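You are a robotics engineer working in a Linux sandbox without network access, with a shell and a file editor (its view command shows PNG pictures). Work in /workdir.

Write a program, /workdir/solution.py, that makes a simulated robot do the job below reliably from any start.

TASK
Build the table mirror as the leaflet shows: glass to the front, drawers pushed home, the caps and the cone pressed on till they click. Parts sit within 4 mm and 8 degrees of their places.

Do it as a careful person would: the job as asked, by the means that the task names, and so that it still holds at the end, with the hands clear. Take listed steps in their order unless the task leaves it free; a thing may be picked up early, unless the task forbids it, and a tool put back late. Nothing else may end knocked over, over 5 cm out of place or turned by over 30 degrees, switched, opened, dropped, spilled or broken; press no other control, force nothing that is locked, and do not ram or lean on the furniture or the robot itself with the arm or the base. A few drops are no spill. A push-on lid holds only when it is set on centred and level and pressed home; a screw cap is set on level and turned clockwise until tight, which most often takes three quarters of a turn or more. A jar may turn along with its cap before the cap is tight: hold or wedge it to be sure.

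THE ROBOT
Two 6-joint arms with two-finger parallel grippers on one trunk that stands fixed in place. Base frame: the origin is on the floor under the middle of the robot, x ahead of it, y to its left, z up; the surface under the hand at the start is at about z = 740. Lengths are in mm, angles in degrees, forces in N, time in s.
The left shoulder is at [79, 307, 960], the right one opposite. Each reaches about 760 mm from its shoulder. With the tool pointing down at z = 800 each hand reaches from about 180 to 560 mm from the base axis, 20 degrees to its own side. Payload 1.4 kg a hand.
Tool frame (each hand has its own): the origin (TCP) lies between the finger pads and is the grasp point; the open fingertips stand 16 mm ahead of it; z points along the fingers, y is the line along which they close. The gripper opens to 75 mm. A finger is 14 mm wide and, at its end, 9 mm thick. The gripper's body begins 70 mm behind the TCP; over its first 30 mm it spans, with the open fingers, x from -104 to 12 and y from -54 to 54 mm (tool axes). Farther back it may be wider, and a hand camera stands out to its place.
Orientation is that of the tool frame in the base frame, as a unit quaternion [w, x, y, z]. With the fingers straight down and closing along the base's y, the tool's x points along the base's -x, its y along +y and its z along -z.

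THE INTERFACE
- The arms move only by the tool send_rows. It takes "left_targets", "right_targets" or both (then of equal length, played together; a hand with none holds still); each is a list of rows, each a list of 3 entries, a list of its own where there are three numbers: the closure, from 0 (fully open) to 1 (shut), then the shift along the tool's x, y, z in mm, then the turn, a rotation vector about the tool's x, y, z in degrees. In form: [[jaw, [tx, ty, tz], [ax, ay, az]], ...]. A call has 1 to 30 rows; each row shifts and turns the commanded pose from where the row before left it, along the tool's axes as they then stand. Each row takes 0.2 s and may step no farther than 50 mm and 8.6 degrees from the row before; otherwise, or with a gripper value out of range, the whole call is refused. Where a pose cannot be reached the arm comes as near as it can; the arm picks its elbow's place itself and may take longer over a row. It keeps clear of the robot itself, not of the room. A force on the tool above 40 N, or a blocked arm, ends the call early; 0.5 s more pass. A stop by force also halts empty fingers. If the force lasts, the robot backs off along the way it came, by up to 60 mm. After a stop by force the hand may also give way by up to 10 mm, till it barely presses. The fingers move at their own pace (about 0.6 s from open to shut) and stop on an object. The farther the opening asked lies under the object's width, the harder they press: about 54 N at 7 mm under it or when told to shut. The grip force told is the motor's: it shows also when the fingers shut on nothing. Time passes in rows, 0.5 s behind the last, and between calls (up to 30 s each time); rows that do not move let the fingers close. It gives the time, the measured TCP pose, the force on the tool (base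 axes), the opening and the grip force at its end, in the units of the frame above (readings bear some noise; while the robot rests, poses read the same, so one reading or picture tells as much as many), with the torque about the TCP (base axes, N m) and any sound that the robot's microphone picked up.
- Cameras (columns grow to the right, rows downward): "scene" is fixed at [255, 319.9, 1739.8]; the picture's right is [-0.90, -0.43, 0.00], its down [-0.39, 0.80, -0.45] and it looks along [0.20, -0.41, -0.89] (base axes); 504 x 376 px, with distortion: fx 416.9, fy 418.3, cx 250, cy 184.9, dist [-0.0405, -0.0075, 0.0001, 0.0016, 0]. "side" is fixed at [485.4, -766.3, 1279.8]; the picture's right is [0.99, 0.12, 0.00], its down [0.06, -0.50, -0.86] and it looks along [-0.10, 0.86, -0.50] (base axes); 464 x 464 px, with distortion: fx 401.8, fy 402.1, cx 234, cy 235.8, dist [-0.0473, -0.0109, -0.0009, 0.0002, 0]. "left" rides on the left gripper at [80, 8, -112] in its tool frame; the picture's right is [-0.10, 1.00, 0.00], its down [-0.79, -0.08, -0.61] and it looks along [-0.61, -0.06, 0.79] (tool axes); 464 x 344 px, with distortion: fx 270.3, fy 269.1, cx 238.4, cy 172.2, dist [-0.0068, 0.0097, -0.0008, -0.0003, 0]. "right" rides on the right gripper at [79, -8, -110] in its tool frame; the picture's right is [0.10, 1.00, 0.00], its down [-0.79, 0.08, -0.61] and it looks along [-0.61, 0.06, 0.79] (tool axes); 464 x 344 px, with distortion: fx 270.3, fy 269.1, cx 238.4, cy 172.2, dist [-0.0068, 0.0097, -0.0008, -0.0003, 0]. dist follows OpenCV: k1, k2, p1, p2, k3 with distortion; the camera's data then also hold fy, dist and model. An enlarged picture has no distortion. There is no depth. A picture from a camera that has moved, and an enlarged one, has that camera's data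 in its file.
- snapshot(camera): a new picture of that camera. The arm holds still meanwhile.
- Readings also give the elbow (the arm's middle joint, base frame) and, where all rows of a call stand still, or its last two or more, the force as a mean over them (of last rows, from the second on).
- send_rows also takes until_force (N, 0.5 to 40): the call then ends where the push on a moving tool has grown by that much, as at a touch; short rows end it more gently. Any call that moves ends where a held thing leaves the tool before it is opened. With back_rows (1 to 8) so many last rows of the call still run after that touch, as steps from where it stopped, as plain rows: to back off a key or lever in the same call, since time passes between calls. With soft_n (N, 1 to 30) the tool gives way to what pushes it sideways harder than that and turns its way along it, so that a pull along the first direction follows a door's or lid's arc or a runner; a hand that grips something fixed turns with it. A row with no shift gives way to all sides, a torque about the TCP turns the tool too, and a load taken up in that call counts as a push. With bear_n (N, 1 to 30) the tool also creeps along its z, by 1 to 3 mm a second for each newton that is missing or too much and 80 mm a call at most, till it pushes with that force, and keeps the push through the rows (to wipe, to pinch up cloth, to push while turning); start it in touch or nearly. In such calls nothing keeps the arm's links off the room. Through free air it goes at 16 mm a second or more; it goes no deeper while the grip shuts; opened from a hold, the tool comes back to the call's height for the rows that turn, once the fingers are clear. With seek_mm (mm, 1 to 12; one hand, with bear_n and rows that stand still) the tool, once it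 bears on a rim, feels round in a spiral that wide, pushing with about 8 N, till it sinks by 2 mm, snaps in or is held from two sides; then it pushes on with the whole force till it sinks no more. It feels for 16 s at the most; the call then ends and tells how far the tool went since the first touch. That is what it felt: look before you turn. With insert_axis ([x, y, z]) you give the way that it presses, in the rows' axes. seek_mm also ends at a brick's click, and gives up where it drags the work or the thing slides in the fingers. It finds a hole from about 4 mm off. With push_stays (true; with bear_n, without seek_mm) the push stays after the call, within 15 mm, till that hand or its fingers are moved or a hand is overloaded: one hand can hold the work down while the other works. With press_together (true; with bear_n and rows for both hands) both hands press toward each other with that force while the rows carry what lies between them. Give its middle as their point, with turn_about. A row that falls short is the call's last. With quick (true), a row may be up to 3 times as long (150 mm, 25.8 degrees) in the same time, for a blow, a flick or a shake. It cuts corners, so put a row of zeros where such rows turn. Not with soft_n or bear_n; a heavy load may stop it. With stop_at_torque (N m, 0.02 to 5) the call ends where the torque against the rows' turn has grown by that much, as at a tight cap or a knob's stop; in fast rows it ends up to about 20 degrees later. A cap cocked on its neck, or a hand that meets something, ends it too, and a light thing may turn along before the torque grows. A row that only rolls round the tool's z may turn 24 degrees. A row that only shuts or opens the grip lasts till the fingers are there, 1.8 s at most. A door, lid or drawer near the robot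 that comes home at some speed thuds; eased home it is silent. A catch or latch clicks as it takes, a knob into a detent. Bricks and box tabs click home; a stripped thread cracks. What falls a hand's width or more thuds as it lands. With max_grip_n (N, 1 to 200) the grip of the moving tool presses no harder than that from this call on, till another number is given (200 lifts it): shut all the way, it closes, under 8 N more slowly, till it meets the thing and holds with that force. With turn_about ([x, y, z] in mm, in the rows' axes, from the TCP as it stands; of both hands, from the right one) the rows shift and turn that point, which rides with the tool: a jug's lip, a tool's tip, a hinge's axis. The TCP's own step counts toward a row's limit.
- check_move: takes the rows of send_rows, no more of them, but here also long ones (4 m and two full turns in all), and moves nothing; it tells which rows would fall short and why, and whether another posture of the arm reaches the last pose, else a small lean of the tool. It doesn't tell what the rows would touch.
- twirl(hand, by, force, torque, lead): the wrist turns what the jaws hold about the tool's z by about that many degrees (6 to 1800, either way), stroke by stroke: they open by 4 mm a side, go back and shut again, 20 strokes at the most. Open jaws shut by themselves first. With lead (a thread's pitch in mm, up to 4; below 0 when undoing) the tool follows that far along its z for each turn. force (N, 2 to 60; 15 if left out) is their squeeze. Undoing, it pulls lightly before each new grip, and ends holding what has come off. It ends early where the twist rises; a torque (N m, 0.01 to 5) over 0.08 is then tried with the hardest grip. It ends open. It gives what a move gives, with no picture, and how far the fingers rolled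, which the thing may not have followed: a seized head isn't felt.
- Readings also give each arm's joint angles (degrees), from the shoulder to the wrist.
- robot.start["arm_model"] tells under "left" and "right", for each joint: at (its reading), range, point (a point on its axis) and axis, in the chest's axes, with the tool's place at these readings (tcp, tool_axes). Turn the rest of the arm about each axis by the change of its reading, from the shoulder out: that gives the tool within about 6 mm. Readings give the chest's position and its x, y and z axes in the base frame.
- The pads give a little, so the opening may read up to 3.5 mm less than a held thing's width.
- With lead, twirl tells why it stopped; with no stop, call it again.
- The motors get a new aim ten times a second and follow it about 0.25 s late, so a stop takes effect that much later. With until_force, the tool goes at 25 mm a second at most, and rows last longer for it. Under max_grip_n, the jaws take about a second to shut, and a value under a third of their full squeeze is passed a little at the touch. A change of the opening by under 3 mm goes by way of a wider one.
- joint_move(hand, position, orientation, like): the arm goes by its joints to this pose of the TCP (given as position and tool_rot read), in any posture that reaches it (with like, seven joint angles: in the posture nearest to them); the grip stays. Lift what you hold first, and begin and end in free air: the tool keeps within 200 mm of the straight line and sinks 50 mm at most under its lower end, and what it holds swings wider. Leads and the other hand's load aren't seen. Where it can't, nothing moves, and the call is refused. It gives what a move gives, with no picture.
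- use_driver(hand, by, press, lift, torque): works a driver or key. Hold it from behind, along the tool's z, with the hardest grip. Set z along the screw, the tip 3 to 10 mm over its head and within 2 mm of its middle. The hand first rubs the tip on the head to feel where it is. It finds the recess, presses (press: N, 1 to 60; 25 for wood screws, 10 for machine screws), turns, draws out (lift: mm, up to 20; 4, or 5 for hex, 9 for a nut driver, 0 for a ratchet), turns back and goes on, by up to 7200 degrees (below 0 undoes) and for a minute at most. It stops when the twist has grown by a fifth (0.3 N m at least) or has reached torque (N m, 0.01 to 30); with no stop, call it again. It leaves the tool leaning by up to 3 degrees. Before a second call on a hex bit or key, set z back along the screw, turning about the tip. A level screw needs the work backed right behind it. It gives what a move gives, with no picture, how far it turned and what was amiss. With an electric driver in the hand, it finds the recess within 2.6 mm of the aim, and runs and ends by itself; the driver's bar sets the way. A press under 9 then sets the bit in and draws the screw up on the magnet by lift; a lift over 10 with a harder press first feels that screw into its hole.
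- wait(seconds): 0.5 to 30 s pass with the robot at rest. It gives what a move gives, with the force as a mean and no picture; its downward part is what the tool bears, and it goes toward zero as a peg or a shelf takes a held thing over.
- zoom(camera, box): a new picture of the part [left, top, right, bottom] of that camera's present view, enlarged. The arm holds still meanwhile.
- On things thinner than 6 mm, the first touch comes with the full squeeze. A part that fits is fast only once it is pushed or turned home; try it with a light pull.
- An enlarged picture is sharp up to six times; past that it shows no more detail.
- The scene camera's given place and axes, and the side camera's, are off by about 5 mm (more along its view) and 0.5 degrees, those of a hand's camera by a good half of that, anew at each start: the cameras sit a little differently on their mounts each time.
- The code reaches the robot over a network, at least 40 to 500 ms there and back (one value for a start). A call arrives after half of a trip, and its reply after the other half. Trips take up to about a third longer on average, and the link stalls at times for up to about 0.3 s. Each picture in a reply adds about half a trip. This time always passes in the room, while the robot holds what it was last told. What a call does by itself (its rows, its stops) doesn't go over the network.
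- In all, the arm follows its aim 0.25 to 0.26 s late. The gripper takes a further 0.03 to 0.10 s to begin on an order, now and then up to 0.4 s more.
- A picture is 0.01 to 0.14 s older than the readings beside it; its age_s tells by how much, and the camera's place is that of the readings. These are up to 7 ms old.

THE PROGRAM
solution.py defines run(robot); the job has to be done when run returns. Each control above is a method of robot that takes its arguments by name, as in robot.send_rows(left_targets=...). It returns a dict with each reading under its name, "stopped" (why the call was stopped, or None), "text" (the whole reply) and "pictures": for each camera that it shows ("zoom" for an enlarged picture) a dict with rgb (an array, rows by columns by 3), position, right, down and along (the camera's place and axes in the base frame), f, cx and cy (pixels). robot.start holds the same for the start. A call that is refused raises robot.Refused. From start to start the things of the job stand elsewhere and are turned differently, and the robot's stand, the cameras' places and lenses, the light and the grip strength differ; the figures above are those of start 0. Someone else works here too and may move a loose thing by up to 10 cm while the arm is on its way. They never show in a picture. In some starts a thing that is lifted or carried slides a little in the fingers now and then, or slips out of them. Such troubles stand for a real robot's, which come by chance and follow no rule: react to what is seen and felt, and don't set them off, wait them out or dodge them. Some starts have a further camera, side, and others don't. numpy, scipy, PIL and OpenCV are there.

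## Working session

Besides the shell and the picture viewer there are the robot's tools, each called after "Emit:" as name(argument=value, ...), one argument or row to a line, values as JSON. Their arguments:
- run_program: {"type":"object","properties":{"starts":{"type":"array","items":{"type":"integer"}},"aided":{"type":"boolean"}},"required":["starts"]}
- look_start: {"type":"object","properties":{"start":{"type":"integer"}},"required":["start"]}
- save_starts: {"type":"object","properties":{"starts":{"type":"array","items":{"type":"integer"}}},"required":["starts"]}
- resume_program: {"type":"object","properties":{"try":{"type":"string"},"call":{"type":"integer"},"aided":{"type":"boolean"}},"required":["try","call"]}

Start 0 reads:
clock: 0.0
left_position: [296.9, 401.2, 988.0]
left_tool_rot: [0.0, -0.003, 1.0, 0.004]
left_force: [-0.2, -1.2, -0.6]
left_moment: [0.01, 0.0, -0.04]
left_finger_gap: 74.9
left_gripper_force: 0.1
left_joint angles: [-19.6, 5.6, 0.0, 96.9, 77.4, 90.4, -19.4]
left_elbow: [101.3, 313.1, 1222.9]
right_position: [286.3, -272.1, 990.9]
right_tool_rot: [0.0, -0.001, 1.0, 0.001]
right_force: [0.1, 0.1, 0.0]
right_moment: [0.0, -0.01, 0.0]
right_finger_gap: 75.0
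right_gripper_force: 0.0
right_joint angles: [5.9, -0.1, 0.0, 102.3, 77.8, 89.9, 5.8]
right_elbow: [78.8, -298.0, 1226.5]
chest position: [-0.1, -0.0, 960.0]
chest axes: [[1.0, 0.0, 0.0], [0.0, 1.0, 0.0], [0.0, 0.0, 1.0]]
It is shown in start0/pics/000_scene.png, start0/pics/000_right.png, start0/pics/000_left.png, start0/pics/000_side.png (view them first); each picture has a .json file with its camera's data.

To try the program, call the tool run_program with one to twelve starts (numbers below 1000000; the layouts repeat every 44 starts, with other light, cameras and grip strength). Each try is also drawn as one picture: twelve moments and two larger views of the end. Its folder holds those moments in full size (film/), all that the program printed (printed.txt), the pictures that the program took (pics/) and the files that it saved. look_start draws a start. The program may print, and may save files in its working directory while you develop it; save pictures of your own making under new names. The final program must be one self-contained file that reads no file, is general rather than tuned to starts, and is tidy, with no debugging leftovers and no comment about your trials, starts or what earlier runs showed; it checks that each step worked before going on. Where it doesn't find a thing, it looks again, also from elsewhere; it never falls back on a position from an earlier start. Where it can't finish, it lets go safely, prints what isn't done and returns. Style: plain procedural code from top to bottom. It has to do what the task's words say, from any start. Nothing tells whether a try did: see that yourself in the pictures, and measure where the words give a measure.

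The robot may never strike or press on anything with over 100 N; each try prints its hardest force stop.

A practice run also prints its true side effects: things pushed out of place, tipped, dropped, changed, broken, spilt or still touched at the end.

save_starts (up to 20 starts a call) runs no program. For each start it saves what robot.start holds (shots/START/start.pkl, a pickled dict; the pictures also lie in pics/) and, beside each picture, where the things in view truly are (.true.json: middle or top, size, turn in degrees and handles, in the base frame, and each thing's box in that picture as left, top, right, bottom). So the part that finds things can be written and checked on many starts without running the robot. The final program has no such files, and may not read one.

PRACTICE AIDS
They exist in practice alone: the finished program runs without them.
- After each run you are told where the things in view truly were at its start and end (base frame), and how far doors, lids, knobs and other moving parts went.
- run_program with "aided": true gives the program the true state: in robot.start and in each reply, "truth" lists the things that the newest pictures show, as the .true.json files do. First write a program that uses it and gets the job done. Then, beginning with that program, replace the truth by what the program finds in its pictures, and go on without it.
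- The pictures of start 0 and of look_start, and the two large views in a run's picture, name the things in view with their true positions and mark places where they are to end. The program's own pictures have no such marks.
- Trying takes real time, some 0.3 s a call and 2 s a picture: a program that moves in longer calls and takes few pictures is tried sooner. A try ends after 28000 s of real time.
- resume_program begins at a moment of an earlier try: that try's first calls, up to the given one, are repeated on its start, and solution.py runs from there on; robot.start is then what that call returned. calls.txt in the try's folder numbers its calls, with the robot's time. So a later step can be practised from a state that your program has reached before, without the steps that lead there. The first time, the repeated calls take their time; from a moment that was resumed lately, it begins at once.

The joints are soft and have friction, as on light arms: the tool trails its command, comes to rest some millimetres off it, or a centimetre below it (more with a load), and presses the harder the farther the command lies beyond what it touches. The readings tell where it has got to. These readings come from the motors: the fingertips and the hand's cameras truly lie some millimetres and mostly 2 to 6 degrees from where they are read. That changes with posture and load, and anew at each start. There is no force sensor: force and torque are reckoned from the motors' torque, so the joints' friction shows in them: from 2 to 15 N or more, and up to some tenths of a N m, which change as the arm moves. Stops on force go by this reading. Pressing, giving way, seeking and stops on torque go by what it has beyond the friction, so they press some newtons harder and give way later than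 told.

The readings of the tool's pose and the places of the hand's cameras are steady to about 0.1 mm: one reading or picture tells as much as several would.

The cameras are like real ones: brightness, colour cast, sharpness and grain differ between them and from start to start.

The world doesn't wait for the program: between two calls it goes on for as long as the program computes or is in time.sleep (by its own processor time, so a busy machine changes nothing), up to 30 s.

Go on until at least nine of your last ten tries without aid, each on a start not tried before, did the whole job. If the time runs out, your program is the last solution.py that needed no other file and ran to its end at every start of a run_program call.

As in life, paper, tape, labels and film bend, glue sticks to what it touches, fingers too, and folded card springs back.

```bash
cd /workdir; ls -laR . | head -50; cat start0/pics/*.json; nproc; free -g; python3 -c "import cv2, numpy, scipy; print(cv2.__version__, numpy.__version__, scipy.__version__)"
```

```text
.:
total 16
drwxr-xr-x  4 agent agent 4096 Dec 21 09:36 .
drwxr-xr-x 22 root  root  4096 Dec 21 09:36 ..
drwxr-xr-x  2 agent agent 4096 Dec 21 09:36 pics
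drwxr-xr-x  3 agent agent 4096 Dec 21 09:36 start0

./pics:
total 8
drwxr-xr-x 2 agent agent 4096 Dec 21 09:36 .
drwxr-xr-x 4 agent agent 4096 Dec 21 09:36 ..

./start0:
total 12
drwxr-xr-x 3 agent agent 4096 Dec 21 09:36 .
drwxr-xr-x 4 agent agent 4096 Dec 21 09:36 ..
drwxr-xr-x 2 agent agent 4096 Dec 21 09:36 pics

./start0/pics:
total 1012
drwxr-xr-x 2 agent agent   4096 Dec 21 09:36 .
drwxr-xr-x 3 agent agent   4096 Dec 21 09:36 ..
-rw-r--r-- 1 agent agent    277 Jan  1  1970 000_left.json
-rw-r--r-- 1 agent agent 198998 Jan  1  1970 000_left.png
-rw-r--r-- 1 agent agent    275 Jan  1  1970 000_right.json
-rw-r--r-- 1 agent agent 211695 Jan  1  1970 000_right.png
-rw-r--r-- 1 agent agent    276 Jan  1  1970 000_scene.json
-rw-r--r-- 1 agent agent 293894 Jan  1  1970 000_scene.png
-rw-r--r-- 1 agent agent    275 Jan  1  1970 000_side.json
-rw-r--r-- 1 agent agent 302568 Jan  1  1970 000_side.png
{"position": [216.5, 407.8, 1099.4], "right": [0.0936, 0.9956, 0.0067], "down": [0.7887, -0.0782, 0.6099], "along": [0.6076, -0.0518, -0.7925], "f": 270.3, "cx": 238.4, "cy": 172.2, "fy": 269.1, "dist": [-0.0068, 0.0097, -0.0008, -0.0003, 0], "model": "radial", "age_s": 0.046}{"position": [207.3, -280.8, 1102.0], "right": [-0.0976, 0.9952, 0.0022], "down": [0.7883, 0.076, 0.6106], "along": [0.6074, 0.0613, -0.792], "f": 270.3, "cx": 238.4, "cy": 172.2, "fy": 269.1, "dist": [-0.0068, 0.0097, -0.0008, -0.0003, 0], "model": "radial", "age_s": 0.035}{"position": [255.0, 319.9, 1739.8], "right": [-0.9016, -0.4325, 0.0], "down": [-0.3855, 0.8037, -0.4533], "along": [0.1961, -0.4088, -0.8913], "f": 416.9, "cx": 250.0, "cy": 184.9, "fy": 418.3, "dist": [-0.0405, -0.0075, 0.0001, 0.0016, 0], "model": "radial", "age_s": 0.117}{"position": [485.4, -766.3, 1279.8], "right": [0.9932, 0.1161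, 0.0], "down": [0.0585, -0.5006, -0.8637], "along": [-0.1003, 0.8579, -0.504], "f": 401.8, "cx": 234.0, "cy": 235.8, "fy": 402.1, "dist": [-0.0473, -0.0109, -0.0009, 0.0002, 0], "model": "radial", "age_s": 0.097}2
               total        used        free      shared  buff/cache   available
Mem:               3           0           3           0           0           3
Swap:              0           0           0
4.12.0 2.3.5 1.16.1
```

View /workdir/start0/pics/000_scene.png

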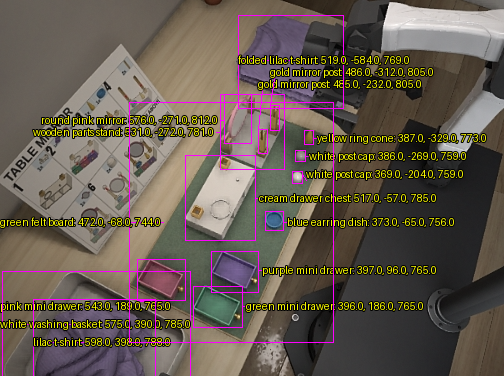

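View /workdir/start0/pics/000_right.png

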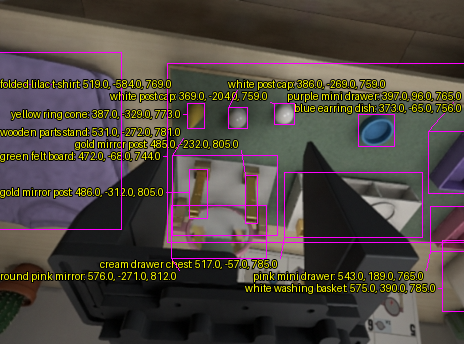

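View /workdir/start0/pics/000_left.png

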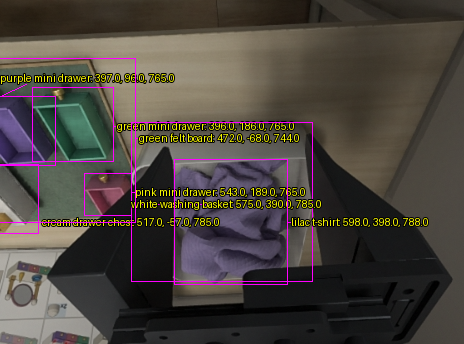

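View /workdir/start0/pics/000_side.png

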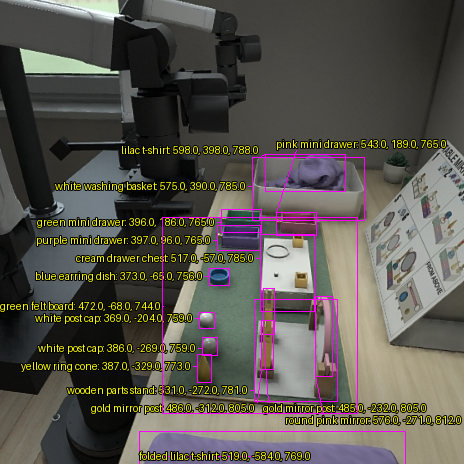

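Emit:
save_starts(
  starts=[0,1,2,3,4,5,6,7,8,9,10,11,12,13,14,15,16,17,18,19],
)

```text
shots/0: start.pkl, pics/000_scene.true.json, pics/000_right.true.json, pics/000_left.true.json, pics/000_side.true.json
shots/1: start.pkl, pics/000_scene.true.json, pics/000_right.true.json, pics/000_left.true.json, pics/000_side.true.json
shots/2: start.pkl, pics/000_scene.true.json, pics/000_right.true.json, pics/000_left.true.json, pics/000_side.true.json
shots/3: start.pkl, pics/000_scene.true.json, pics/000_right.true.json, pics/000_left.true.json, pics/000_side.true.json
shots/4: start.pkl, pics/000_scene.true.json, pics/000_right.true.json, pics/000_left.true.json, pics/000_side.true.json
shots/5: start.pkl, pics/000_scene.true.json, pics/000_right.true.json, pics/000_left.true.json, pics/000_side.true.json
shots/6: start.pkl, pics/000_scene.true.json, pics/000_right.true.json, pics/000_left.true.json, pics/000_side.true.json
shots/7: start.pkl, pics/000_scene.true.json, pics/000_right.true.json, pics/000_left.true.json, pics/000_side.true.json
shots/8: start.pkl, pics/000_scene.true.json, pics/000_right.true.json, pics/000_left.true.json, pics/000_side.true.json
shots/9: start.pkl, pics/000_scene.true.json, pics/000_right.true.json, pics/000_left.true.json, pics/000_side.true.json
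shots/10: start.pkl, pics/000_scene.true.json, pics/000_right.true.json, pics/000_left.true.json, pics/000_side.true.json
shots/11: start.pkl, pics/000_scene.true.json, pics/000_right.true.json, pics/000_left.true.json, pics/000_side.true.json
shots/12: start.pkl, pics/000_scene.true.json, pics/000_right.true.json, pics/000_left.true.json, pics/000_side.true.json
shots/13: start.pkl, pics/000_scene.true.json, pics/000_right.true.json, pics/000_left.true.json, pics/000_side.true.json
shots/14: start.pkl, pics/000_scene.true.json, pics/000_right.true.json, pics/000_left.true.json, pics/000_side.true.json
shots/15: start.pkl, pics/000_scene.true.json, pics/000_right.true.json, pics/000_left.true.json, pics/000_side.true.json
shots/16: start.pkl, pics/000_scene.true.json, pics/000_right.true.json, pics/000_left.true.json, pics/000_side.true.json
shots/17: start.pkl, pics/000_scene.true.json, pics/000_right.true.json, pics/000_left.true.json, pics/000_side.true.json
shots/18: start.pkl, pics/000_scene.true.json, pics/000_right.true.json, pics/000_left.true.json, pics/000_side.true.json
shots/19: start.pkl, pics/000_scene.true.json, pics/000_right.true.json, pics/000_left.true.json, pics/000_side.true.json
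```

```bash
cd /workdir; cat > solution.py <<'E'
import pickle
def run(robot):
    print(robot.start.keys())
    print(robot.start['text'] if 'text' in robot.start else '')
    print(robot.start['arm_model'])
    print(robot.start.get('truth'))
    for box in ([0,40,200,250],[50,40,190,150],[0,120,130,250],[170,140,280,250],[200,80,320,190],[120,230,280,340]):
        r = robot.zoom(camera='scene', box=box)
        print(r['text'])
        print({k:(v if k!='rgb' else v.shape) for k,v in r['pictures']['zoom'].items()})
    for box in ([370,140,464,350],[180,280,350,410],[200,200,340,310]):
        r = robot.zoom(camera='side', box=box)
    for box in ([160,140,290,270],[170,90,310,150],[270,150,430,260]):
        r = robot.zoom(camera='right', box=box)
    print(dir(robot))
E
```

```text
(no output)
```

Emit:
run_program(
  starts=[0],
  aided=true,
)

```text
start 0: the program ran to its end; ended at 5 s after 12 calls; force stops 0; side effects: none; picture: runs/002_start0/film.png
truly, at the start (base frame, mm): cream drawer chest middle [517.0, -57.0, 785.0], turned -89.0 degrees; green mini drawer middle [396.0, 186.0, 765.0], turned -89.0 degrees; pink mini drawer middle [543.0, 189.0, 765.0], turned -89.0 degrees; purple mini drawer middle [397.0, 96.0, 765.0], turned -89.0 degrees; gold mirror post middle [485.0, -232.0, 805.0], turned -89.0 degrees; gold mirror post middle [486.0, -312.0, 805.0], turned -89.0 degrees; round pink mirror middle [576.0, -271.0, 812.0], turned -89.0 degrees; blue earring dish middle [373.0, -65.0, 756.0], turned 11.0 degrees; white post cap middle [369.0, -204.0, 759.0], turned -6.0 degrees; white post cap middle [386.0, -269.0, 759.0], turned -89.0 degrees; yellow ring cone middle [387.0, -329.0, 773.0], turned -89.0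 degrees; wooden parts stand middle [531.0, -272.0, 781.0], turned -89.0 degrees; white washing basket middle [575.0, 390.0, 785.0], turned 180.0 degrees; lilac t-shirt middle [598.0, 398.0, 788.0]; green felt board middle [472.0, -68.0, 744.0], turned -89.0 degrees; folded lilac t-shirt middle [519.0, -584.0, 769.0], turned -89.0 degrees
truly, at the end (base frame, mm): cream drawer chest middle [517.0, -57.0, 785.0], turned -89.0 degrees; green mini drawer middle [396.0, 186.0, 765.0], turned -89.0 degrees; pink mini drawer middle [543.0, 189.0, 765.0], turned -89.0 degrees; purple mini drawer middle [397.0, 96.0, 765.0], turned -89.0 degrees; gold mirror post middle [485.0, -232.0, 805.0], turned -89.0 degrees; gold mirror post middle [486.0, -312.0, 805.0], turned -89.0 degrees; round pink mirror middle [576.0, -271.0, 812.0], turned -89.0 degrees; blue earring dish middle [373.0, -65.0, 756.0], turned 11.0 degrees; white post cap middle [369.0, -204.0, 759.0], turned -6.0 degrees; white post cap middle [386.0, -269.0, 759.0], turned -89.0 degrees; yellow ring cone middle [387.0, -329.0, 773.0], turned -89.0 degrees; wooden parts stand middle [531.0, -272.0, 781.0], turned -89.0 degrees; white washing basket middle [575.0, 390.0, 785.0], turned 180.0 degrees; lilac t-shirt middle [598.0, 398.0, 788.0]; green felt board middle [472.0, -68.0, 744.0], turned -89.0 degrees; folded lilac t-shirt middle [519.0, -584.0, 769.0], turned -89.0 degrees
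00.0, 300.0, 8.0], 'yaw': -89.0, 'tilt': 0, 'foot_top_z': [740.0, 748.0]}, {'name': 'folded lilac t-shirt', 'centre': [519.0, -584.0, 769.0], 'size': [286.0, 372.0, 20.0], 'yaw': -89.0, 'tilt': 0, 'foot_top_z': [760.0, 779.0]}]
1.76 times; it has an f, cx and cy of its own
{'position': array([ 255. ,  319.9, 1739.8]), 'right': array([-0.9016, -0.4325,  0.    ]), 'down': array([-0.3855,  0.8037, -0.4533]), 'along': array([ 0.1961, -0.4088, -0.8913]), 'f': 732.6, 'cx': 466.0, 'cy': 260.1, 'age_s': 0.077, 'rgb': (376, 504, 3)}
3.36 times; it has an f, cx and cy of its own
{'position': array([ 255. ,  319.9, 1739.8]), 'right': array([-0.9016, -0.4325,  0.    ]), 'down': array([-0.3855,  0.8037, -0.4533]), 'along': array([ 0.1961, -0.4088, -0.8913]), 'f': 1399.2, 'cx': 694.7, 'cy': 493.2, 'age_s': 0.115, 'rgb': (376, 504, 3)}
2.85 times; it has an f, cx and cy of its own
{'position': array([ 255. ,  319.9, 1739.8]), 'right': array([-0.9016, -0.4325,  0.    ]), 'down': array([-0.3855,  0.8037, -0.4533]), 'along': array([ 0.1961, -0.4088, -0.8913]), 'f': 1187.7, 'cx': 755.6, 'cy': 187.9, 'age_s': 0.079, 'rgb': (376, 504, 3)}
3.43 times; it has an f, cx and cy of its own
{'position': array([ 255. ,  319.9, 1739.8]), 'right': array([-0.9016, -0.4325,  0.    ]), 'down': array([-0.3855,  0.8037, -0.4533]), 'along': array([ 0.1961, -0.4088, -0.8913]), 'f': 1428.1, 'cx': 338.0, 'cy': 153.5, 'age_s': 0.09, 'rgb': (376, 504, 3)}
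3.42 times; it has an f, cx and cy of its own
{'position': array([ 255. ,  319.9, 1739.8]), 'right': array([-0.9016, -0.4325,  0.    ]), 'down': array([-0.3855,  0.8037, -0.4533]), 'along': array([ 0.1961, -0.4088, -0.8913]), 'f': 1426.0, 'cx': 217.8, 'cy': 358.8, 'age_s': 0.1, 'rgb': (376, 504, 3)}
3.12 times; it has an f, cx and cy of its own
{'position': array([ 255. ,  319.9, 1739.8]), 'right': array([-0.9016, -0.4325,  0.    ]), 'down': array([-0.3855,  0.8037, -0.4533]), 'along': array([ 0.1961, -0.4088, -0.8913]), 'f': 1299.6, 'cx': 410.2, 'cy': -125.6, 'age_s': 0.055, 'rgb': (376, 504, 3)}
['Refused', '__class__', '__delattr__', '__dict__', '__dir__', '__doc__', '__eq__', '__firstlineno__', '__format__', '__ge__', '__getattr__', '__getattribute__', '__getstate__', '__gt__', '__hash__', '__init__', '__init_subclass__', '__le__', '__lt__', '__module__', '__ne__', '__new__', '__reduce__', '__reduce_ex__', '__repr__', '__setattr__', '__sizeof__', '__static_attributes__', '__str__', '__subclasshook__', '__weakref__', '_answer', '_n', 'start']
```

```bash
cd /workdir; ls -R runs/002_start0 | head -60; head -c 7000 runs/002_start0/printed.txt; echo; cat shots/0/pics/000_scene.true.json; cat runs/002_start0/calls.txt
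```

```text
runs/002_start0:
calls.txt
film
film.png
pics
printed.txt
solution.py

runs/002_start0/film:
00_0s.png
01_0s.png
02_0s.png
03_0s.png
04_0s.png
05_0s.png
06_5s.png
07_5s.png
08_5s.png
09_5s.png
10_5s.png
11_5s.png

runs/002_start0/pics:
000_left.json
000_left.png
000_right.json
000_right.png
000_scene.json
000_scene.png
000_side.json
000_side.png
001_zoom.json
001_zoom.png
002_zoom.json
002_zoom.png
003_zoom.json
003_zoom.png
004_zoom.json
004_zoom.png
005_zoom.json
005_zoom.png
006_zoom.json
006_zoom.png
007_zoom.json
007_zoom.png
008_zoom.json
008_zoom.png
009_zoom.json
009_zoom.png
010_zoom.json
010_zoom.png
011_zoom.json
011_zoom.png
012_zoom.json
012_zoom.png
dict_keys(['stopped', 'text', 'clock', 'left_position', 'left_tool_rot', 'left_force', 'left_moment', 'left_finger_gap', 'left_gripper_force', 'left_joint angles', 'left_elbow', 'right_position', 'right_tool_rot', 'right_force', 'right_moment', 'right_finger_gap', 'right_gripper_force', 'right_joint angles', 'right_elbow', 'chest position', 'chest axes', 'truth', 'pictures', 'arm_model'])
clock: 0.0
left_position: [296.9, 401.2, 988.0]
left_tool_rot: [0.0, -0.003, 1.0, 0.004]
left_force: [-0.2, -1.2, -0.6]
left_moment: [0.01, 0.0, -0.04]
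left_finger_gap: 74.9
left_gripper_force: 0.1
left_joint angles: [-19.6, 5.6, 0.0, 96.9, 77.4, 90.4, -19.4]
left_elbow: [101.3, 313.1, 1222.9]
right_position: [286.3, -272.1, 990.9]
right_tool_rot: [0.0, -0.001, 1.0, 0.001]
right_force: [0.1, 0.1, 0.0]
right_moment: [0.0, -0.01, 0.0]
right_finger_gap: 75.0
right_gripper_force: 0.0
right_joint angles: [5.9, -0.1, 0.0, 102.3, 77.8, 89.9, 5.8]
right_elbow: [78.8, -298.0, 1226.5]
chest position: [-0.1, -0.0, 960.0]
chest axes: [[1.0, 0.0, 0.0], [0.0, 1.0, 0.0], [0.0, 0.0, 1.0]]
{'left': {'at': [-19.62, 5.62, 0.0, 96.85, 77.41, 90.39, -19.36], 'range': [[-148.0, 173.0], [-88.0, 118.0], [0.0, 0.0], [2.0, 175.0], [-88.0, 88.0], [2.0, 178.0], [-118.0, 118.0]], 'point': [[60.0, 300.0, -40.9], [78.8, 306.7, 0.0], [78.8, 306.7, 0.0], [103.2, 315.4, 262.7], [340.7, 400.1, 268.4], [378.1, 413.4, 194.5], [340.9, 400.4, 159.1]], 'axis': [[0.0, 0.0, -1.0], [-0.3358, 0.9419, 0.0], [0.0, 0.0, 0.0], [-0.3358, 0.9419, 0.0], [-0.3358, 0.9419, 0.0], [0.9419, 0.3358, 0.002], [0.0004, -0.0072, 1.0]], 'slides': [False, False, False, False, False, False, False], 'tcp': [296.8, 401.1, 28.1], 'tool_axes': [[-1.0, -0.0046, 0.0004], [-0.0046, 1.0, 0.0072], [-0.0004, 0.0072, -1.0]]}, 'right': {'at': [5.86, -0.09, 0.0, 102.26, 77.83, 89.89, 5.8], 'range': [[-148.0, 173.0], [-88.0, 118.0], [0.0, 0.0], [2.0, 175.0], [-88.0, 88.0], [2.0, 178.0], [-118.0, 118.0]], 'point': [[60.0, -300.0, -40.9], [79.9, -297.9, 0.0], [79.9, -297.9, 0.0], [79.5, -298.0, 264.0], [330.3, -272.3, 271.0], [369.6, -268.2, 197.0], [330.3, -272.2, 161.7]], 'axis': [[0.0, 0.0, 1.0], [-0.102, 0.9948, 0.0], [0.0, 0.0, 0.0], [-0.102, 0.9948, 0.0], [-0.102, 0.9948, 0.0], [-0.9948, -0.102, 0.0], [-0.0002, 0.002, -1.0]], 'slides': [False, False, False, False, False, False, False], 'tcp':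 [286.3, -272.0, 30.7], 'tool_axes': [[-1.0, -0.001, 0.0002], [-0.001, 1.0, 0.002], [-0.0002, 0.002, -1.0]]}}
[{'name': 'cream drawer chest', 'centre': [517.0, -57.0, 785.0], 'size': [196.0, 100.0, 74.0], 'yaw': -89.0, 'tilt': 0, 'foot_top_z': [748.0, 822.0]}, {'name': 'green mini drawer', 'centre': [396.0, 186.0, 765.0], 'size': [58.0, 105.0, 34.0], 'yaw': -89.0, 'tilt': 0, 'foot_top_z': [748.0, 782.0]}, {'name': 'pink mini drawer', 'centre': [543.0, 189.0, 765.0], 'size': [58.0, 105.0, 34.0], 'yaw': -89.0, 'tilt': 0, 'foot_top_z': [748.0, 782.0]}, {'name': 'purple mini drawer', 'centre': [397.0, 96.0, 765.0], 'size': [58.0, 105.0, 34.0], 'yaw': -89.0, 'tilt': 0, 'foot_top_z': [748.0, 782.0]}, {'name': 'gold mirror post', 'centre': [485.0, -232.0, 805.0], 'size': [14.0, 14.0, 107.0], 'yaw': -89.0, 'tilt': 0, 'foot_top_z': [752.0, 859.0]}, {'name': 'gold mirror post', 'centre': [486.0, -312.0, 805.0], 'size': [14.0, 14.0, 107.0], 'yaw': -89.0, 'tilt': 0, 'foot_top_z': [752.0, 859.0]}, {'name': 'round pink mirror', 'centre': [576.0, -271.0, 812.0], 'size': [161.0, 10.0, 116.0], 'yaw': -89.0, 'tilt': 0, 'foot_top_z': [754.0, 870.0]}, {'name': 'blue earring dish', 'centre': [373.0, -65.0, 756.0], 'size': [44.0, 44.0, 16.0], 'yaw': 11.0, 'tilt': 0, 'foot_top_z': [748.0, 764.0]}, {'name': 'white post cap', 'centre': [369.0, -204.0, 759.0], 'size': [27.0, 27.0, 22.0], 'yaw': -6.0, 'tilt': 0, 'foot_top_z': [748.0, 770.0]}, {'name': 'white post cap', 'centre': [386.0, -269.0, 759.0], 'size': [27.0, 27.0, 22.0], 'yaw': -89.0, 'tilt': 0, 'foot_top_z': [748.0, 770.0]}, {'name': 'yellow ring cone', 'centre': [387.0, -329.0, 773.0], 'size': [24.0, 24.0, 50.0], 'yaw': -89.0, 'tilt': 0, 'foot_top_z': [748.0, 798.0]}, {'name': 'wooden parts stand', 'centre': [531.0, -272.0, 781.0], 'size':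 [168.0, 124.0, 66.0], 'yaw': -89.0, 'tilt': 0, 'foot_top_z': [748.0, 814.0]}, {'name': 'white washing basket', 'centre': [575.0, 390.0, 785.0], 'size': [310.0, 250.0, 90.0], 'yaw': 180.0, 'tilt': 0, 'foot_top_z': [740.0, 830.0]}, {'name': 'lilac t-shirt', 'centre': [598.0, 398.0, 788.0], 'corners': [[450.0, 462.0, 751.0], [497.0, 313.0, 746.0], [673.0, 335.0, 805.0], [669.0, 488.0, 747.0]], 'top_z': 888.0}, {'name': 'green felt board', 'centre': [472.0, -68.0, 744.0], 'size': [600.0, 300.0, 8.0], 'yaw': -89.0, 'tilt': 0, 'foot_top_z': [740.0, 748.0]}, {'name': 'folded lilac t-shirt', 'centre': [519.0, -584.0, 769.0], 'size': [286.0, 372.0, 20.0], 'yaw': -89.0, 'tilt': 0, 'foot_top_z': [760.0, 779.0]}]
1.76 times; it has an f, cx and cy of its own
{'position': array([ 255. ,  319.9, 1739.8]), 'right': array([-0.9016, -0.4325,  0.    ]), 'down': array([-0.3855,  0.8037, -0.4533]), 'along': array([ 0.1961, -0.4088, -0.8913]), 'f': 732.6, 'cx': 466.0, 'cy': 260.1, 'age_s': 0.077, 'rgb': (376, 504, 3)}
3.36 times; it has an f, cx and cy of its own
{'position': array([ 255. ,  319.9, 1739.8]), 'right': array([-0.9016, -0.4325,  0.    ]), 'down': array([-0.3855,  0.8037, -0.4533]), 'along': array([ 0.1961, -0.4088, -0.8913]), 'f': 1399.2, 'cx': 694.7, 'cy': 493.2, 'age_s': 0.115, 'rgb': (376, 504, 3)}
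2.85 times; it has an f, cx and cy of its own
{'position': array([ 255. ,  319.9, 1739.8]), 'right': array([-0.9016, -0.4325,  0.    ]), 'down': array([-0.3855,  0.8037, -0.4533]), 'along': array([ 0.1961, -0.4088, -0.8913]), 'f': 1187.7, 'cx': 755.6, 'cy': 187.9, 'age_s': 0.079, 'rgb': (376, 504, 3)}
3.43 times; it has an f, cx and cy of its own
{'position': array([ 255. ,  319.9, 1739.8]), 'right': array([-0.9016, -0.4325,  0.    ]), 'down': array([-0.3855,  0.8037, -0.4533]), 'along': array([ 0.1961, -0.4088, -0.8913]), 'f': 1428.1, 'cx': 338.0, 'cy': 153.5, 'age_s': 0.09, 'rgb': (376, 504, 3)}
3.42 times; it has an f, cx and cy of its own
{'position': array([ 255. ,  319.9, 1739.8]), 'right': array([-0.9016, -0.4325,  0.    ]), 'down': array([-0.3855,  0.8037, -0.4533]), 'along': array([ 0.1961, -0.4088, -0.8913]), 'f': 1426.0, 'cx': 217.8, 'cy': 358.8, 'age_s': 0.1, 'rgb': (376, 504, 3)}
3.12 times; it has an f, cx and cy of its own
{'position': array([ 255. ,  319.9, 1739.8]), 'right': array([-0.9016, -0.4325,  0.    ]), 'down': array([-0.3855,  0.8037, -0.4533]), 'along': array([ 0.1961, -0.4088, -0.8913]), 'f': 1299.6, 'cx': 410.2, 'cy': -125.6, 'age_s': 0.055, 'rgb': (376, 504, 3)}
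['Refused', '__class__', '__delattr__', '__dict__', '__dir__', '__doc__', '__eq__', '__firstlineno__', '__format__', '__ge__', '__getattr__', '__getattribute__', '__getstate__', '__gt__', '__hash__', '__init__', '__init_subclass__', '__le__', '__lt__', '__module__', '__ne__', '__new__', '__reduce__', '__reduce_ex__', '__re
{"time_s": 0.0, "things": [{"name": "cream drawer chest", "centre": [517.0, -57.0, 785.0], "size": [196.0, 100.0, 74.0], "yaw": -89.0, "tilt": 0, "foot_top_z": [748.0, 822.0], "box": [185, 155, 255, 240]}, {"name": "green mini drawer", "centre": [396.0, 186.0, 765.0], "size": [58.0, 105.0, 34.0], "yaw": -89.0, "tilt": 0, "foot_top_z": [748.0, 782.0], "box": [193, 286, 242, 327]}, {"name": "pink mini drawer", "centre": [543.0, 189.0, 765.0], "size": [58.0, 105.0, 34.0], "yaw": -89.0, "tilt": 0, "foot_top_z": [748.0, 782.0], "box": [137, 259, 185, 300]}, {"name": "purple mini drawer", "centre": [397.0, 96.0, 765.0], "size": [58.0, 105.0, 34.0], "yaw": -89.0, "tilt": 0, "foot_top_z": [748.0, 782.0], "box": [211, 251, 258, 292]}, {"name": "gold mirror post", "centre": [485.0, -232.0, 805.0], "size": [14.0, 14.0, 107.0], "yaw": -89.0, "tilt": 0, "foot_top_z": [752.0, 859.0], "box": [258, 129, 267, 153]}, {"name": "gold mirror post", "centre": [486.0, -312.0, 805.0], "size": [14.0, 14.0, 107.0], "yaw": -89.0, "tilt": 0, "foot_top_z": [752.0, 859.0], "box": [270, 105, 279, 130]}, {"name": "round pink mirror", "centre": [576.0, -271.0, 812.0], "size": [161.0, 10.0, 116.0], "yaw": -89.0, "tilt": 0, "foot_top_z": [754.0, 870.0], "box": [224, 94, 251, 143]}, {"name": "blue earring dish", "centre": [373.0, -65.0, 756.0], "size": [44.0, 44.0, 16.0], "yaw": 11.0, "tilt": 0, "foot_top_z": [748.0, 764.0], "box": [265, 211, 283, 230]}, {"name": "white post cap", "centre":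 [369.0, -204.0, 759.0], "size": [27.0, 27.0, 22.0], "yaw": -6.0, "tilt": 0, "foot_top_z": [748.0, 770.0], "box": [292, 171, 302, 183]}, {"name": "white post cap", "centre": [386.0, -269.0, 759.0], "size": [27.0, 27.0, 22.0], "yaw": -89.0, "tilt": 0, "foot_top_z": [748.0, 770.0], "box": [295, 150, 305, 161]}, {"name": "yellow ring cone", "centre": [387.0, -329.0, 773.0], "size": [24.0, 24.0, 50.0], "yaw": -89.0, "tilt": 0, "foot_top_z": [748.0, 798.0], "box": [304, 130, 313, 144]}, {"name": "wooden parts stand", "centre": [531.0, -272.0, 781.0], "size": [168.0, 124.0, 66.0], "yaw": -89.0, "tilt": 0, "foot_top_z": [748.0, 814.0], "box": [220, 94, 284, 169]}, {"name": "white washing basket", "centre": [575.0, 390.0, 785.0], "size": [310.0, 250.0, 90.0], "yaw": 180.0, "tilt": 0, "foot_top_z": [740.0, 830.0], "box": [2, 271, 190, 382]}, {"name": "lilac t-shirt", "centre": [598.0, 398.0, 788.0], "corners": [[450.0, 462.0, 751.0], [497.0, 313.0, 746.0], [673.0, 335.0, 805.0], [669.0, 488.0, 747.0]], "top_z": 888.0, "box": [33, 299, 155, 381]}, {"name": "green felt board", "centre": [472.0, -68.0, 744.0], "size": [600.0, 300.0, 8.0], "yaw": -89.0, "tilt": 0, "foot_top_z": [740.0, 748.0], "box": [129, 102, 333, 342]}, {"name": "folded lilac t-shirt", "centre": [519.0, -584.0, 769.0], "size": [286.0, 372.0, 20.0], "yaw": -89.0, "tilt": 0, "foot_top_z": [760.0, 779.0], "box": [238, 15, 343, 108]}]}1 0.2 s zoom
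2 0.5 s zoom
3 1.0 s zoom
4 1.4 s zoom
5 1.8 s zoom
6 2.2 s zoom
7 2.6 s zoom
8 3.0 s zoom
9 3.4 s zoom
10 3.8 s zoom
11 4.1 s zoom
12 4.5 s zoom
```

View /workdir/runs/002_start0/film.png

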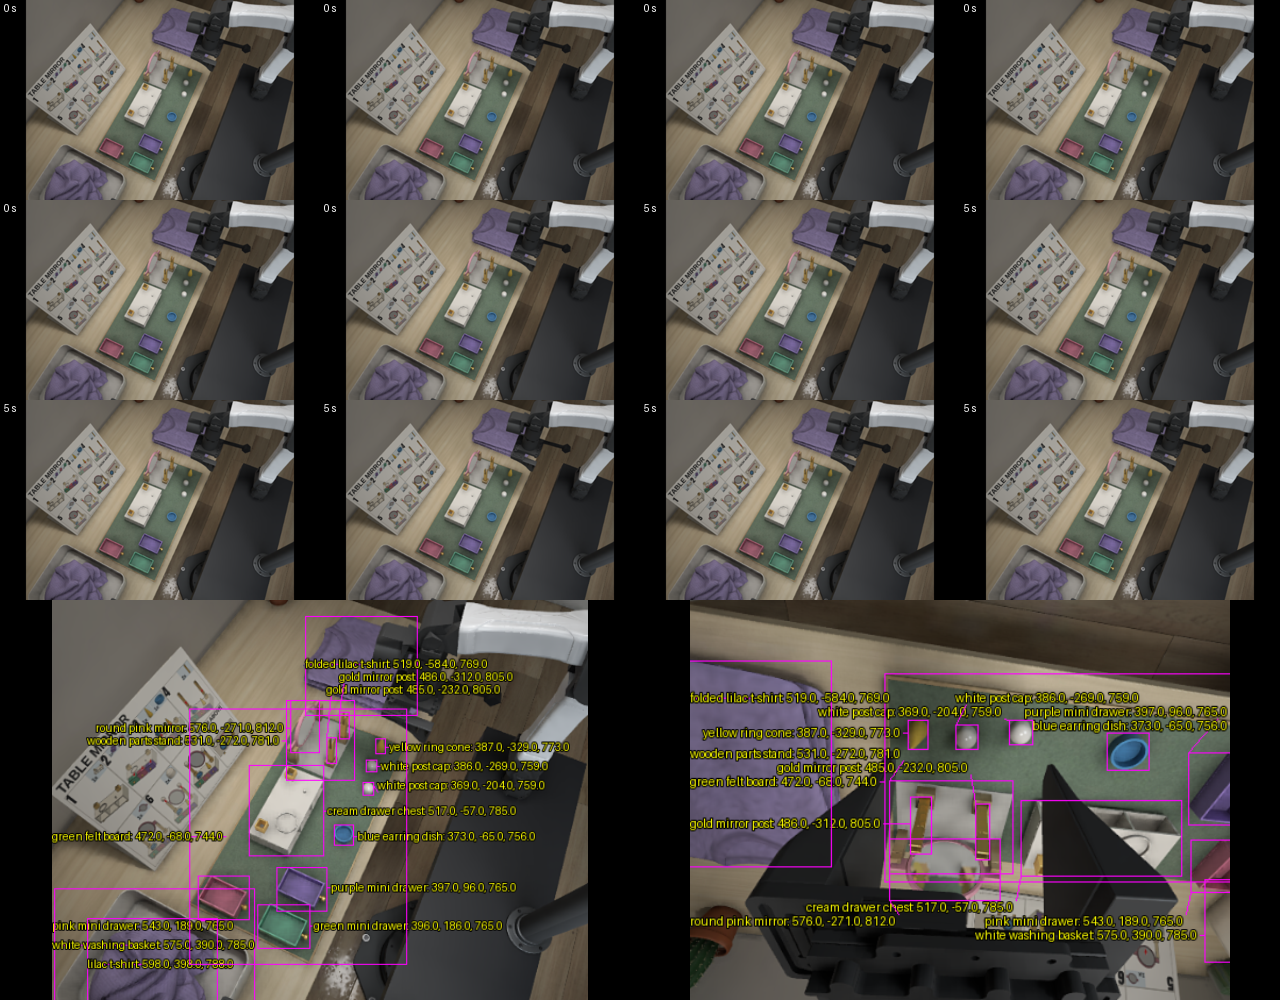

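```bash
cd /workdir; mkdir -p tools v; cat > tools/mont.py <<'E'
import sys, cv2, numpy as np
def mont(files, out, cols=3, scale=1.0, label=True):
    ims=[cv2.imread(f) if isinstance(f,str) else f for f in files]
    ims=[cv2.resize(i,None,fx=scale,fy=scale,interpolation=cv2.INTER_CUBIC if scale>1 else cv2.INTER_AREA) for i in ims]
    h=max(i.shape[0] for i in ims); w=max(i.shape[1] for i in ims)
    rows=(len(ims)+cols-1)//cols
    M=np.zeros((rows*h,cols*w,3),np.uint8)
    for k,i in enumerate(ims):
        r,c=divmod(k,cols); M[r*h:r*h+i.shape[0],c*w:c*w+i.shape[1]]=i
        if label and isinstance(files[k],str):
            cv2.putText(M,'/'.join(files[k].split('/')[-3::2])[-26:-4],(c*w+3,r*h+12),0,0.4,(0,255,255),1)
    cv2.imwrite(out,M)
if __name__=='__main__':
    mont(sys.argv[4:],sys.argv[1],int(sys.argv[2]),float(sys.argv[3]))
E
P=runs/002_start0/pics; python3 tools/mont.py v/a.png 2 1.5 $P/00[1237]_zoom.png; python3 tools/mont.py v/b.png 3 1 $P/00[45689]_zoom.png $P/01?_zoom.png
```

```text
(no output)
```

View /workdir/v/a.png

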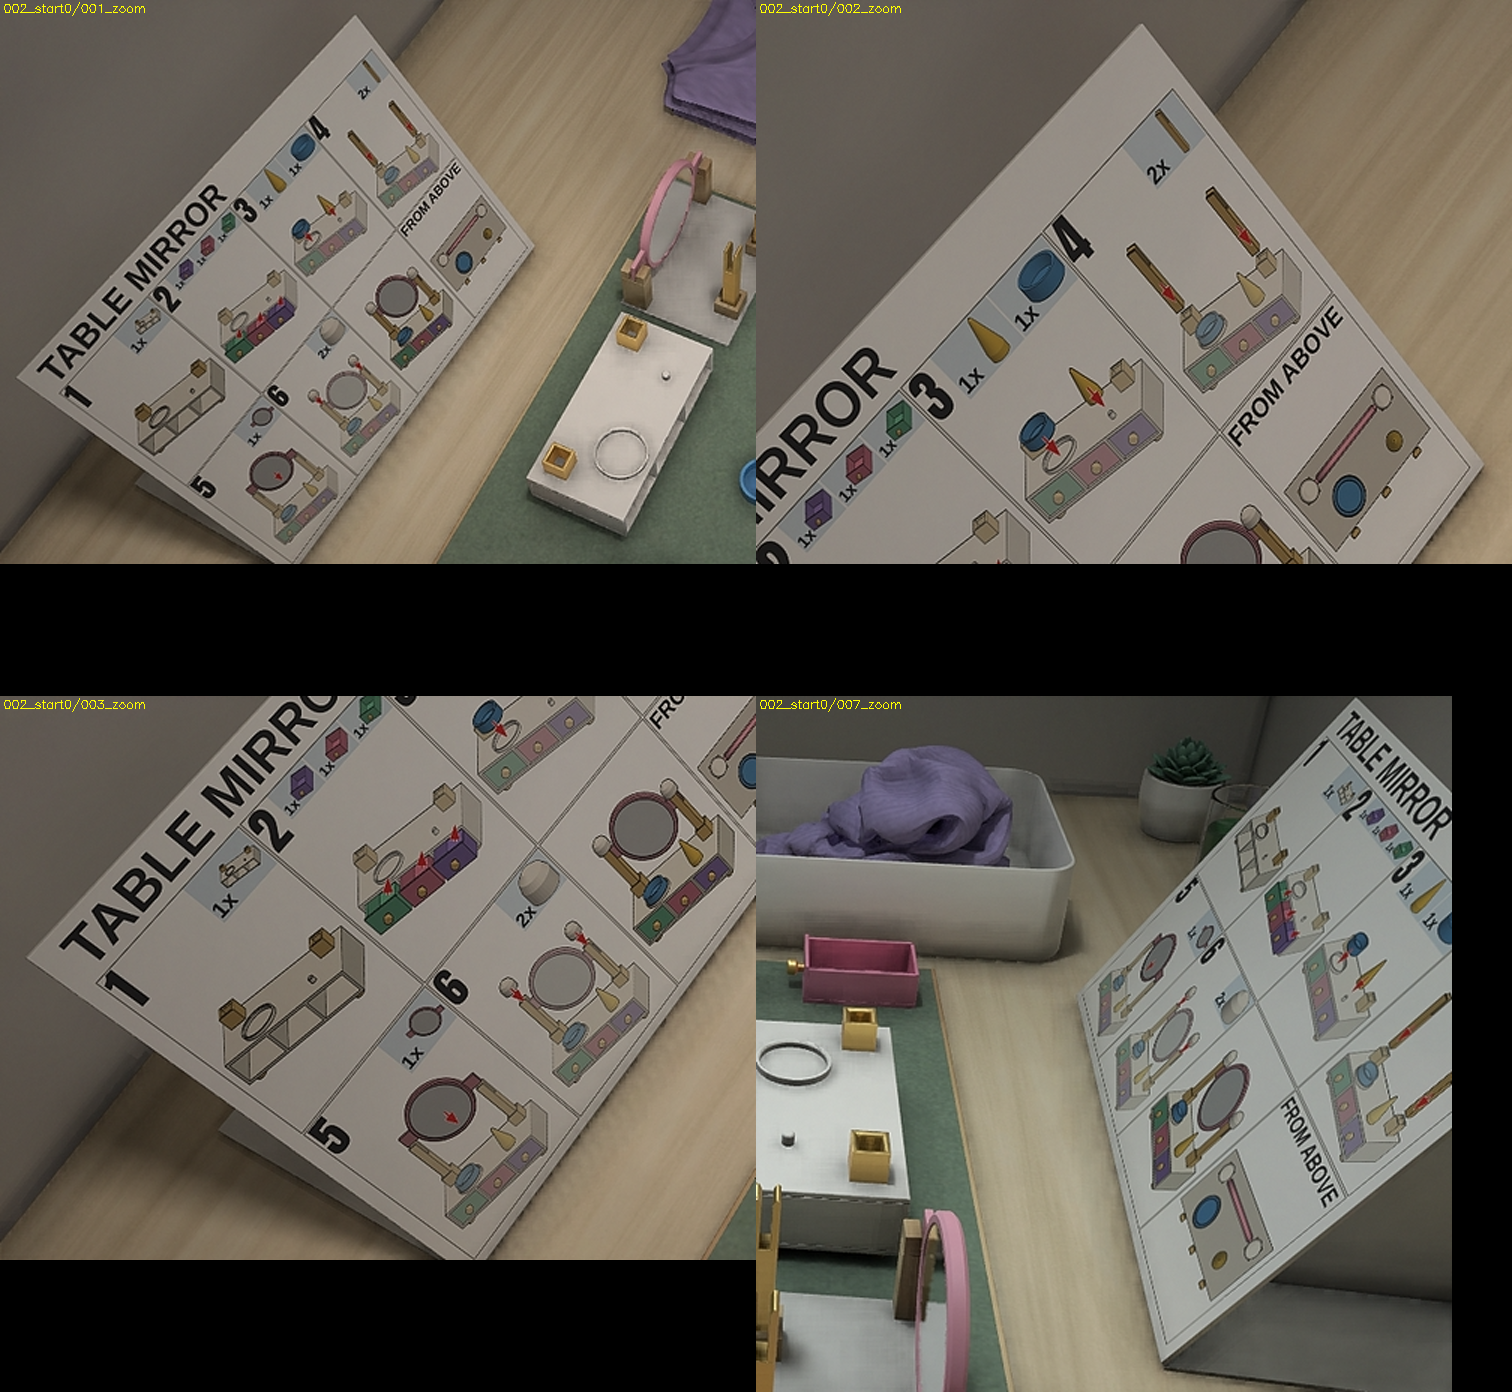

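View /workdir/v/b.png

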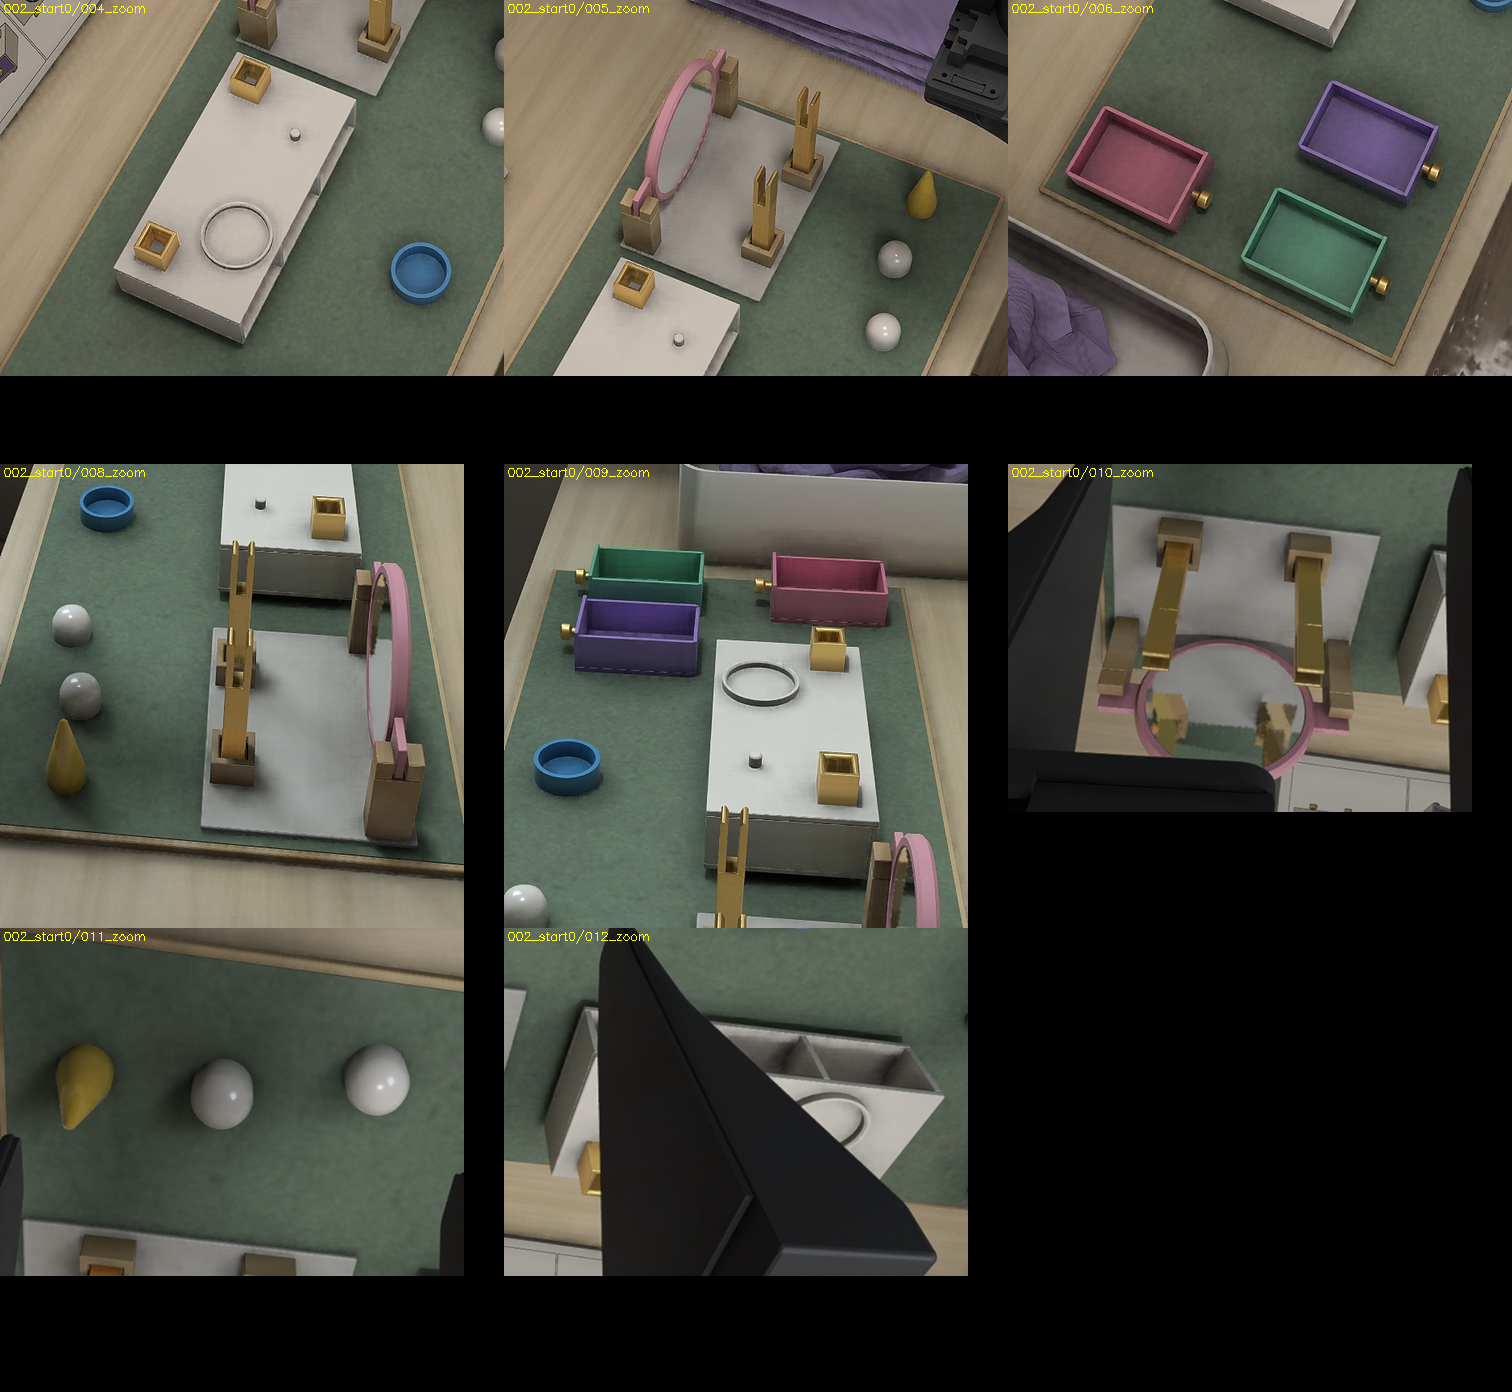

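```bash
cd /workdir; python3 tools/mont.py v/a.png 4 0.8 $(for i in 1 2 3 4 5 6 7 8 9 10 11 12 13 14 15 16; do echo shots/$i/pics/000_scene.png; done)
cat > tools/tab.py <<'E'
import json,sys,glob,pickle,numpy as np
for s in map(int,sys.argv[1:]):
    T={}
    L=[]
    for f in glob.glob(f'shots/{s}/pics/*.true.json'):
        for t in json.load(open(f))['things']:
            T[(t['name'],tuple(t['centre']))]=t
    b=[t for t in T.values() if 'board' in t['name']][0]
    a=np.radians(b['yaw']);R=np.array([[np.cos(a),np.sin(a)],[-np.sin(a),np.cos(a)]])
    out=f"{s}: board {b['centre']} {b['yaw']} {b['size']}"
    for t in T.values():
        n=t['name']
        if any(k in n for k in('chest','drawer','post','mirror','dish','cone','stand')):
            p=R@(np.array(t['centre'][:2])-b['centre'][:2])
            out+=f" | {n.split()[0]}.{n.split()[-1]} {p[0]:.0f},{p[1]:.0f},{(t['yaw']-b['yaw']+180)%360-180:.0f}"
    print(out)
E
python3 tools/tab.py 0 1 2 3 4 5 6 7 8 9 10 11
```

```text
0: board [472.0, -68.0, 744.0] -89.0 [600.0, 300.0, 8.0] | cream.chest -10,45,0 | green.drawer -255,-72,0 | pink.drawer -256,75,0 | purple.drawer -165,-72,0 | gold.post 164,10,0 | gold.post 244,10,0 | round.mirror 205,100,0 | blue.dish -5,-99,100 | white.cap 134,-105,83 | white.cap 199,-89,0 | yellow.cone 259,-90,0 | wooden.stand 205,55,0
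1: board [389.0, 79.0, 744.0] -95.0 [600.0, 300.0, 8.0] | cream.chest -27,-18,-95 | green.drawer -255,-71,0 | pink.drawer -255,76,0 | purple.drawer -164,-72,0 | gold.post 166,9,0 | gold.post 245,9,0 | round.mirror 206,99,0 | blue.dish 76,-0,12 | white.cap 134,-104,58 | white.cap 200,-91,0 | yellow.cone 244,-103,104 | wooden.stand 206,54,0
2: board [480.0, 15.0, 744.0] -93.0 [600.0, 300.0, 8.0] | cream.chest -25,-48,-96 | green.drawer -255,-71,0 | pink.drawer -254,76,0 | purple.drawer -165,-72,0 | gold.post 166,9,0 | gold.post 246,8,0 | round.mirror 206,99,0 | blue.dish -301,206,84 | white.cap 151,-109,-107 | white.cap 200,-92,0 | yellow.cone 260,-92,0 | wooden.stand 205,54,0
3: board [378.0, -13.0, 744.0] -92.0 [600.0, 300.0, 8.0] | cream.chest -103,137,-1 | green.drawer -256,-70,0 | pink.drawer -255,77,0 | purple.drawer -166,-71,0 | gold.post 165,9,0 | gold.post 245,9,0 | round.mirror 206,98,0 | blue.dish 65,-91,-133 | white.cap 133,-79,26 | white.cap 199,-91,0 | yellow.cone 248,-95,-11 | wooden.stand 205,54,0
4: board [425.0, 43.0, 744.0] -90.0 [600.0, 300.0, 8.0] | cream.chest 3,15,-56 | green.drawer -255,-74,0 | pink.drawer -256,73,0 | purple.drawer -165,-73,0 | gold.post 165,11,0 | gold.post 245,12,0 | round.mirror 204,102,0 | blue.dish -183,159,80 | white.cap 141,-89,0 | white.cap 182,-89,-82 | yellow.cone 260,-70,-3 | wooden.stand 204,57,0
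5: board [385.0, 28.0, 744.0] -91.0 [600.0, 300.0, 8.0] | cream.chest -10,45,0 | green.drawer -255,-71,0 | pink.drawer -254,76,0 | purple.drawer -165,-72,0 | gold.post 166,10,0 | gold.post 246,9,0 | round.mirror 205,100,0 | blue.dish -57,-75,144 | white.cap 141,-91,0 | white.cap 201,-91,0 | yellow.cone 260,-107,108 | wooden.stand 206,55,0 | table.leaflet 76,281,-1Traceback (most recent call last):
  File "/workdir/tools/tab.py", line 8, in <module>
    b=[t for t in T.values() if 'board' in t['name']][0]
      ~~~~~~~~~~~~~~~~~~~~~~~~~~~~~~~~~~~~~~~~~~~~~~~^^^
IndexError: list index out of range
```

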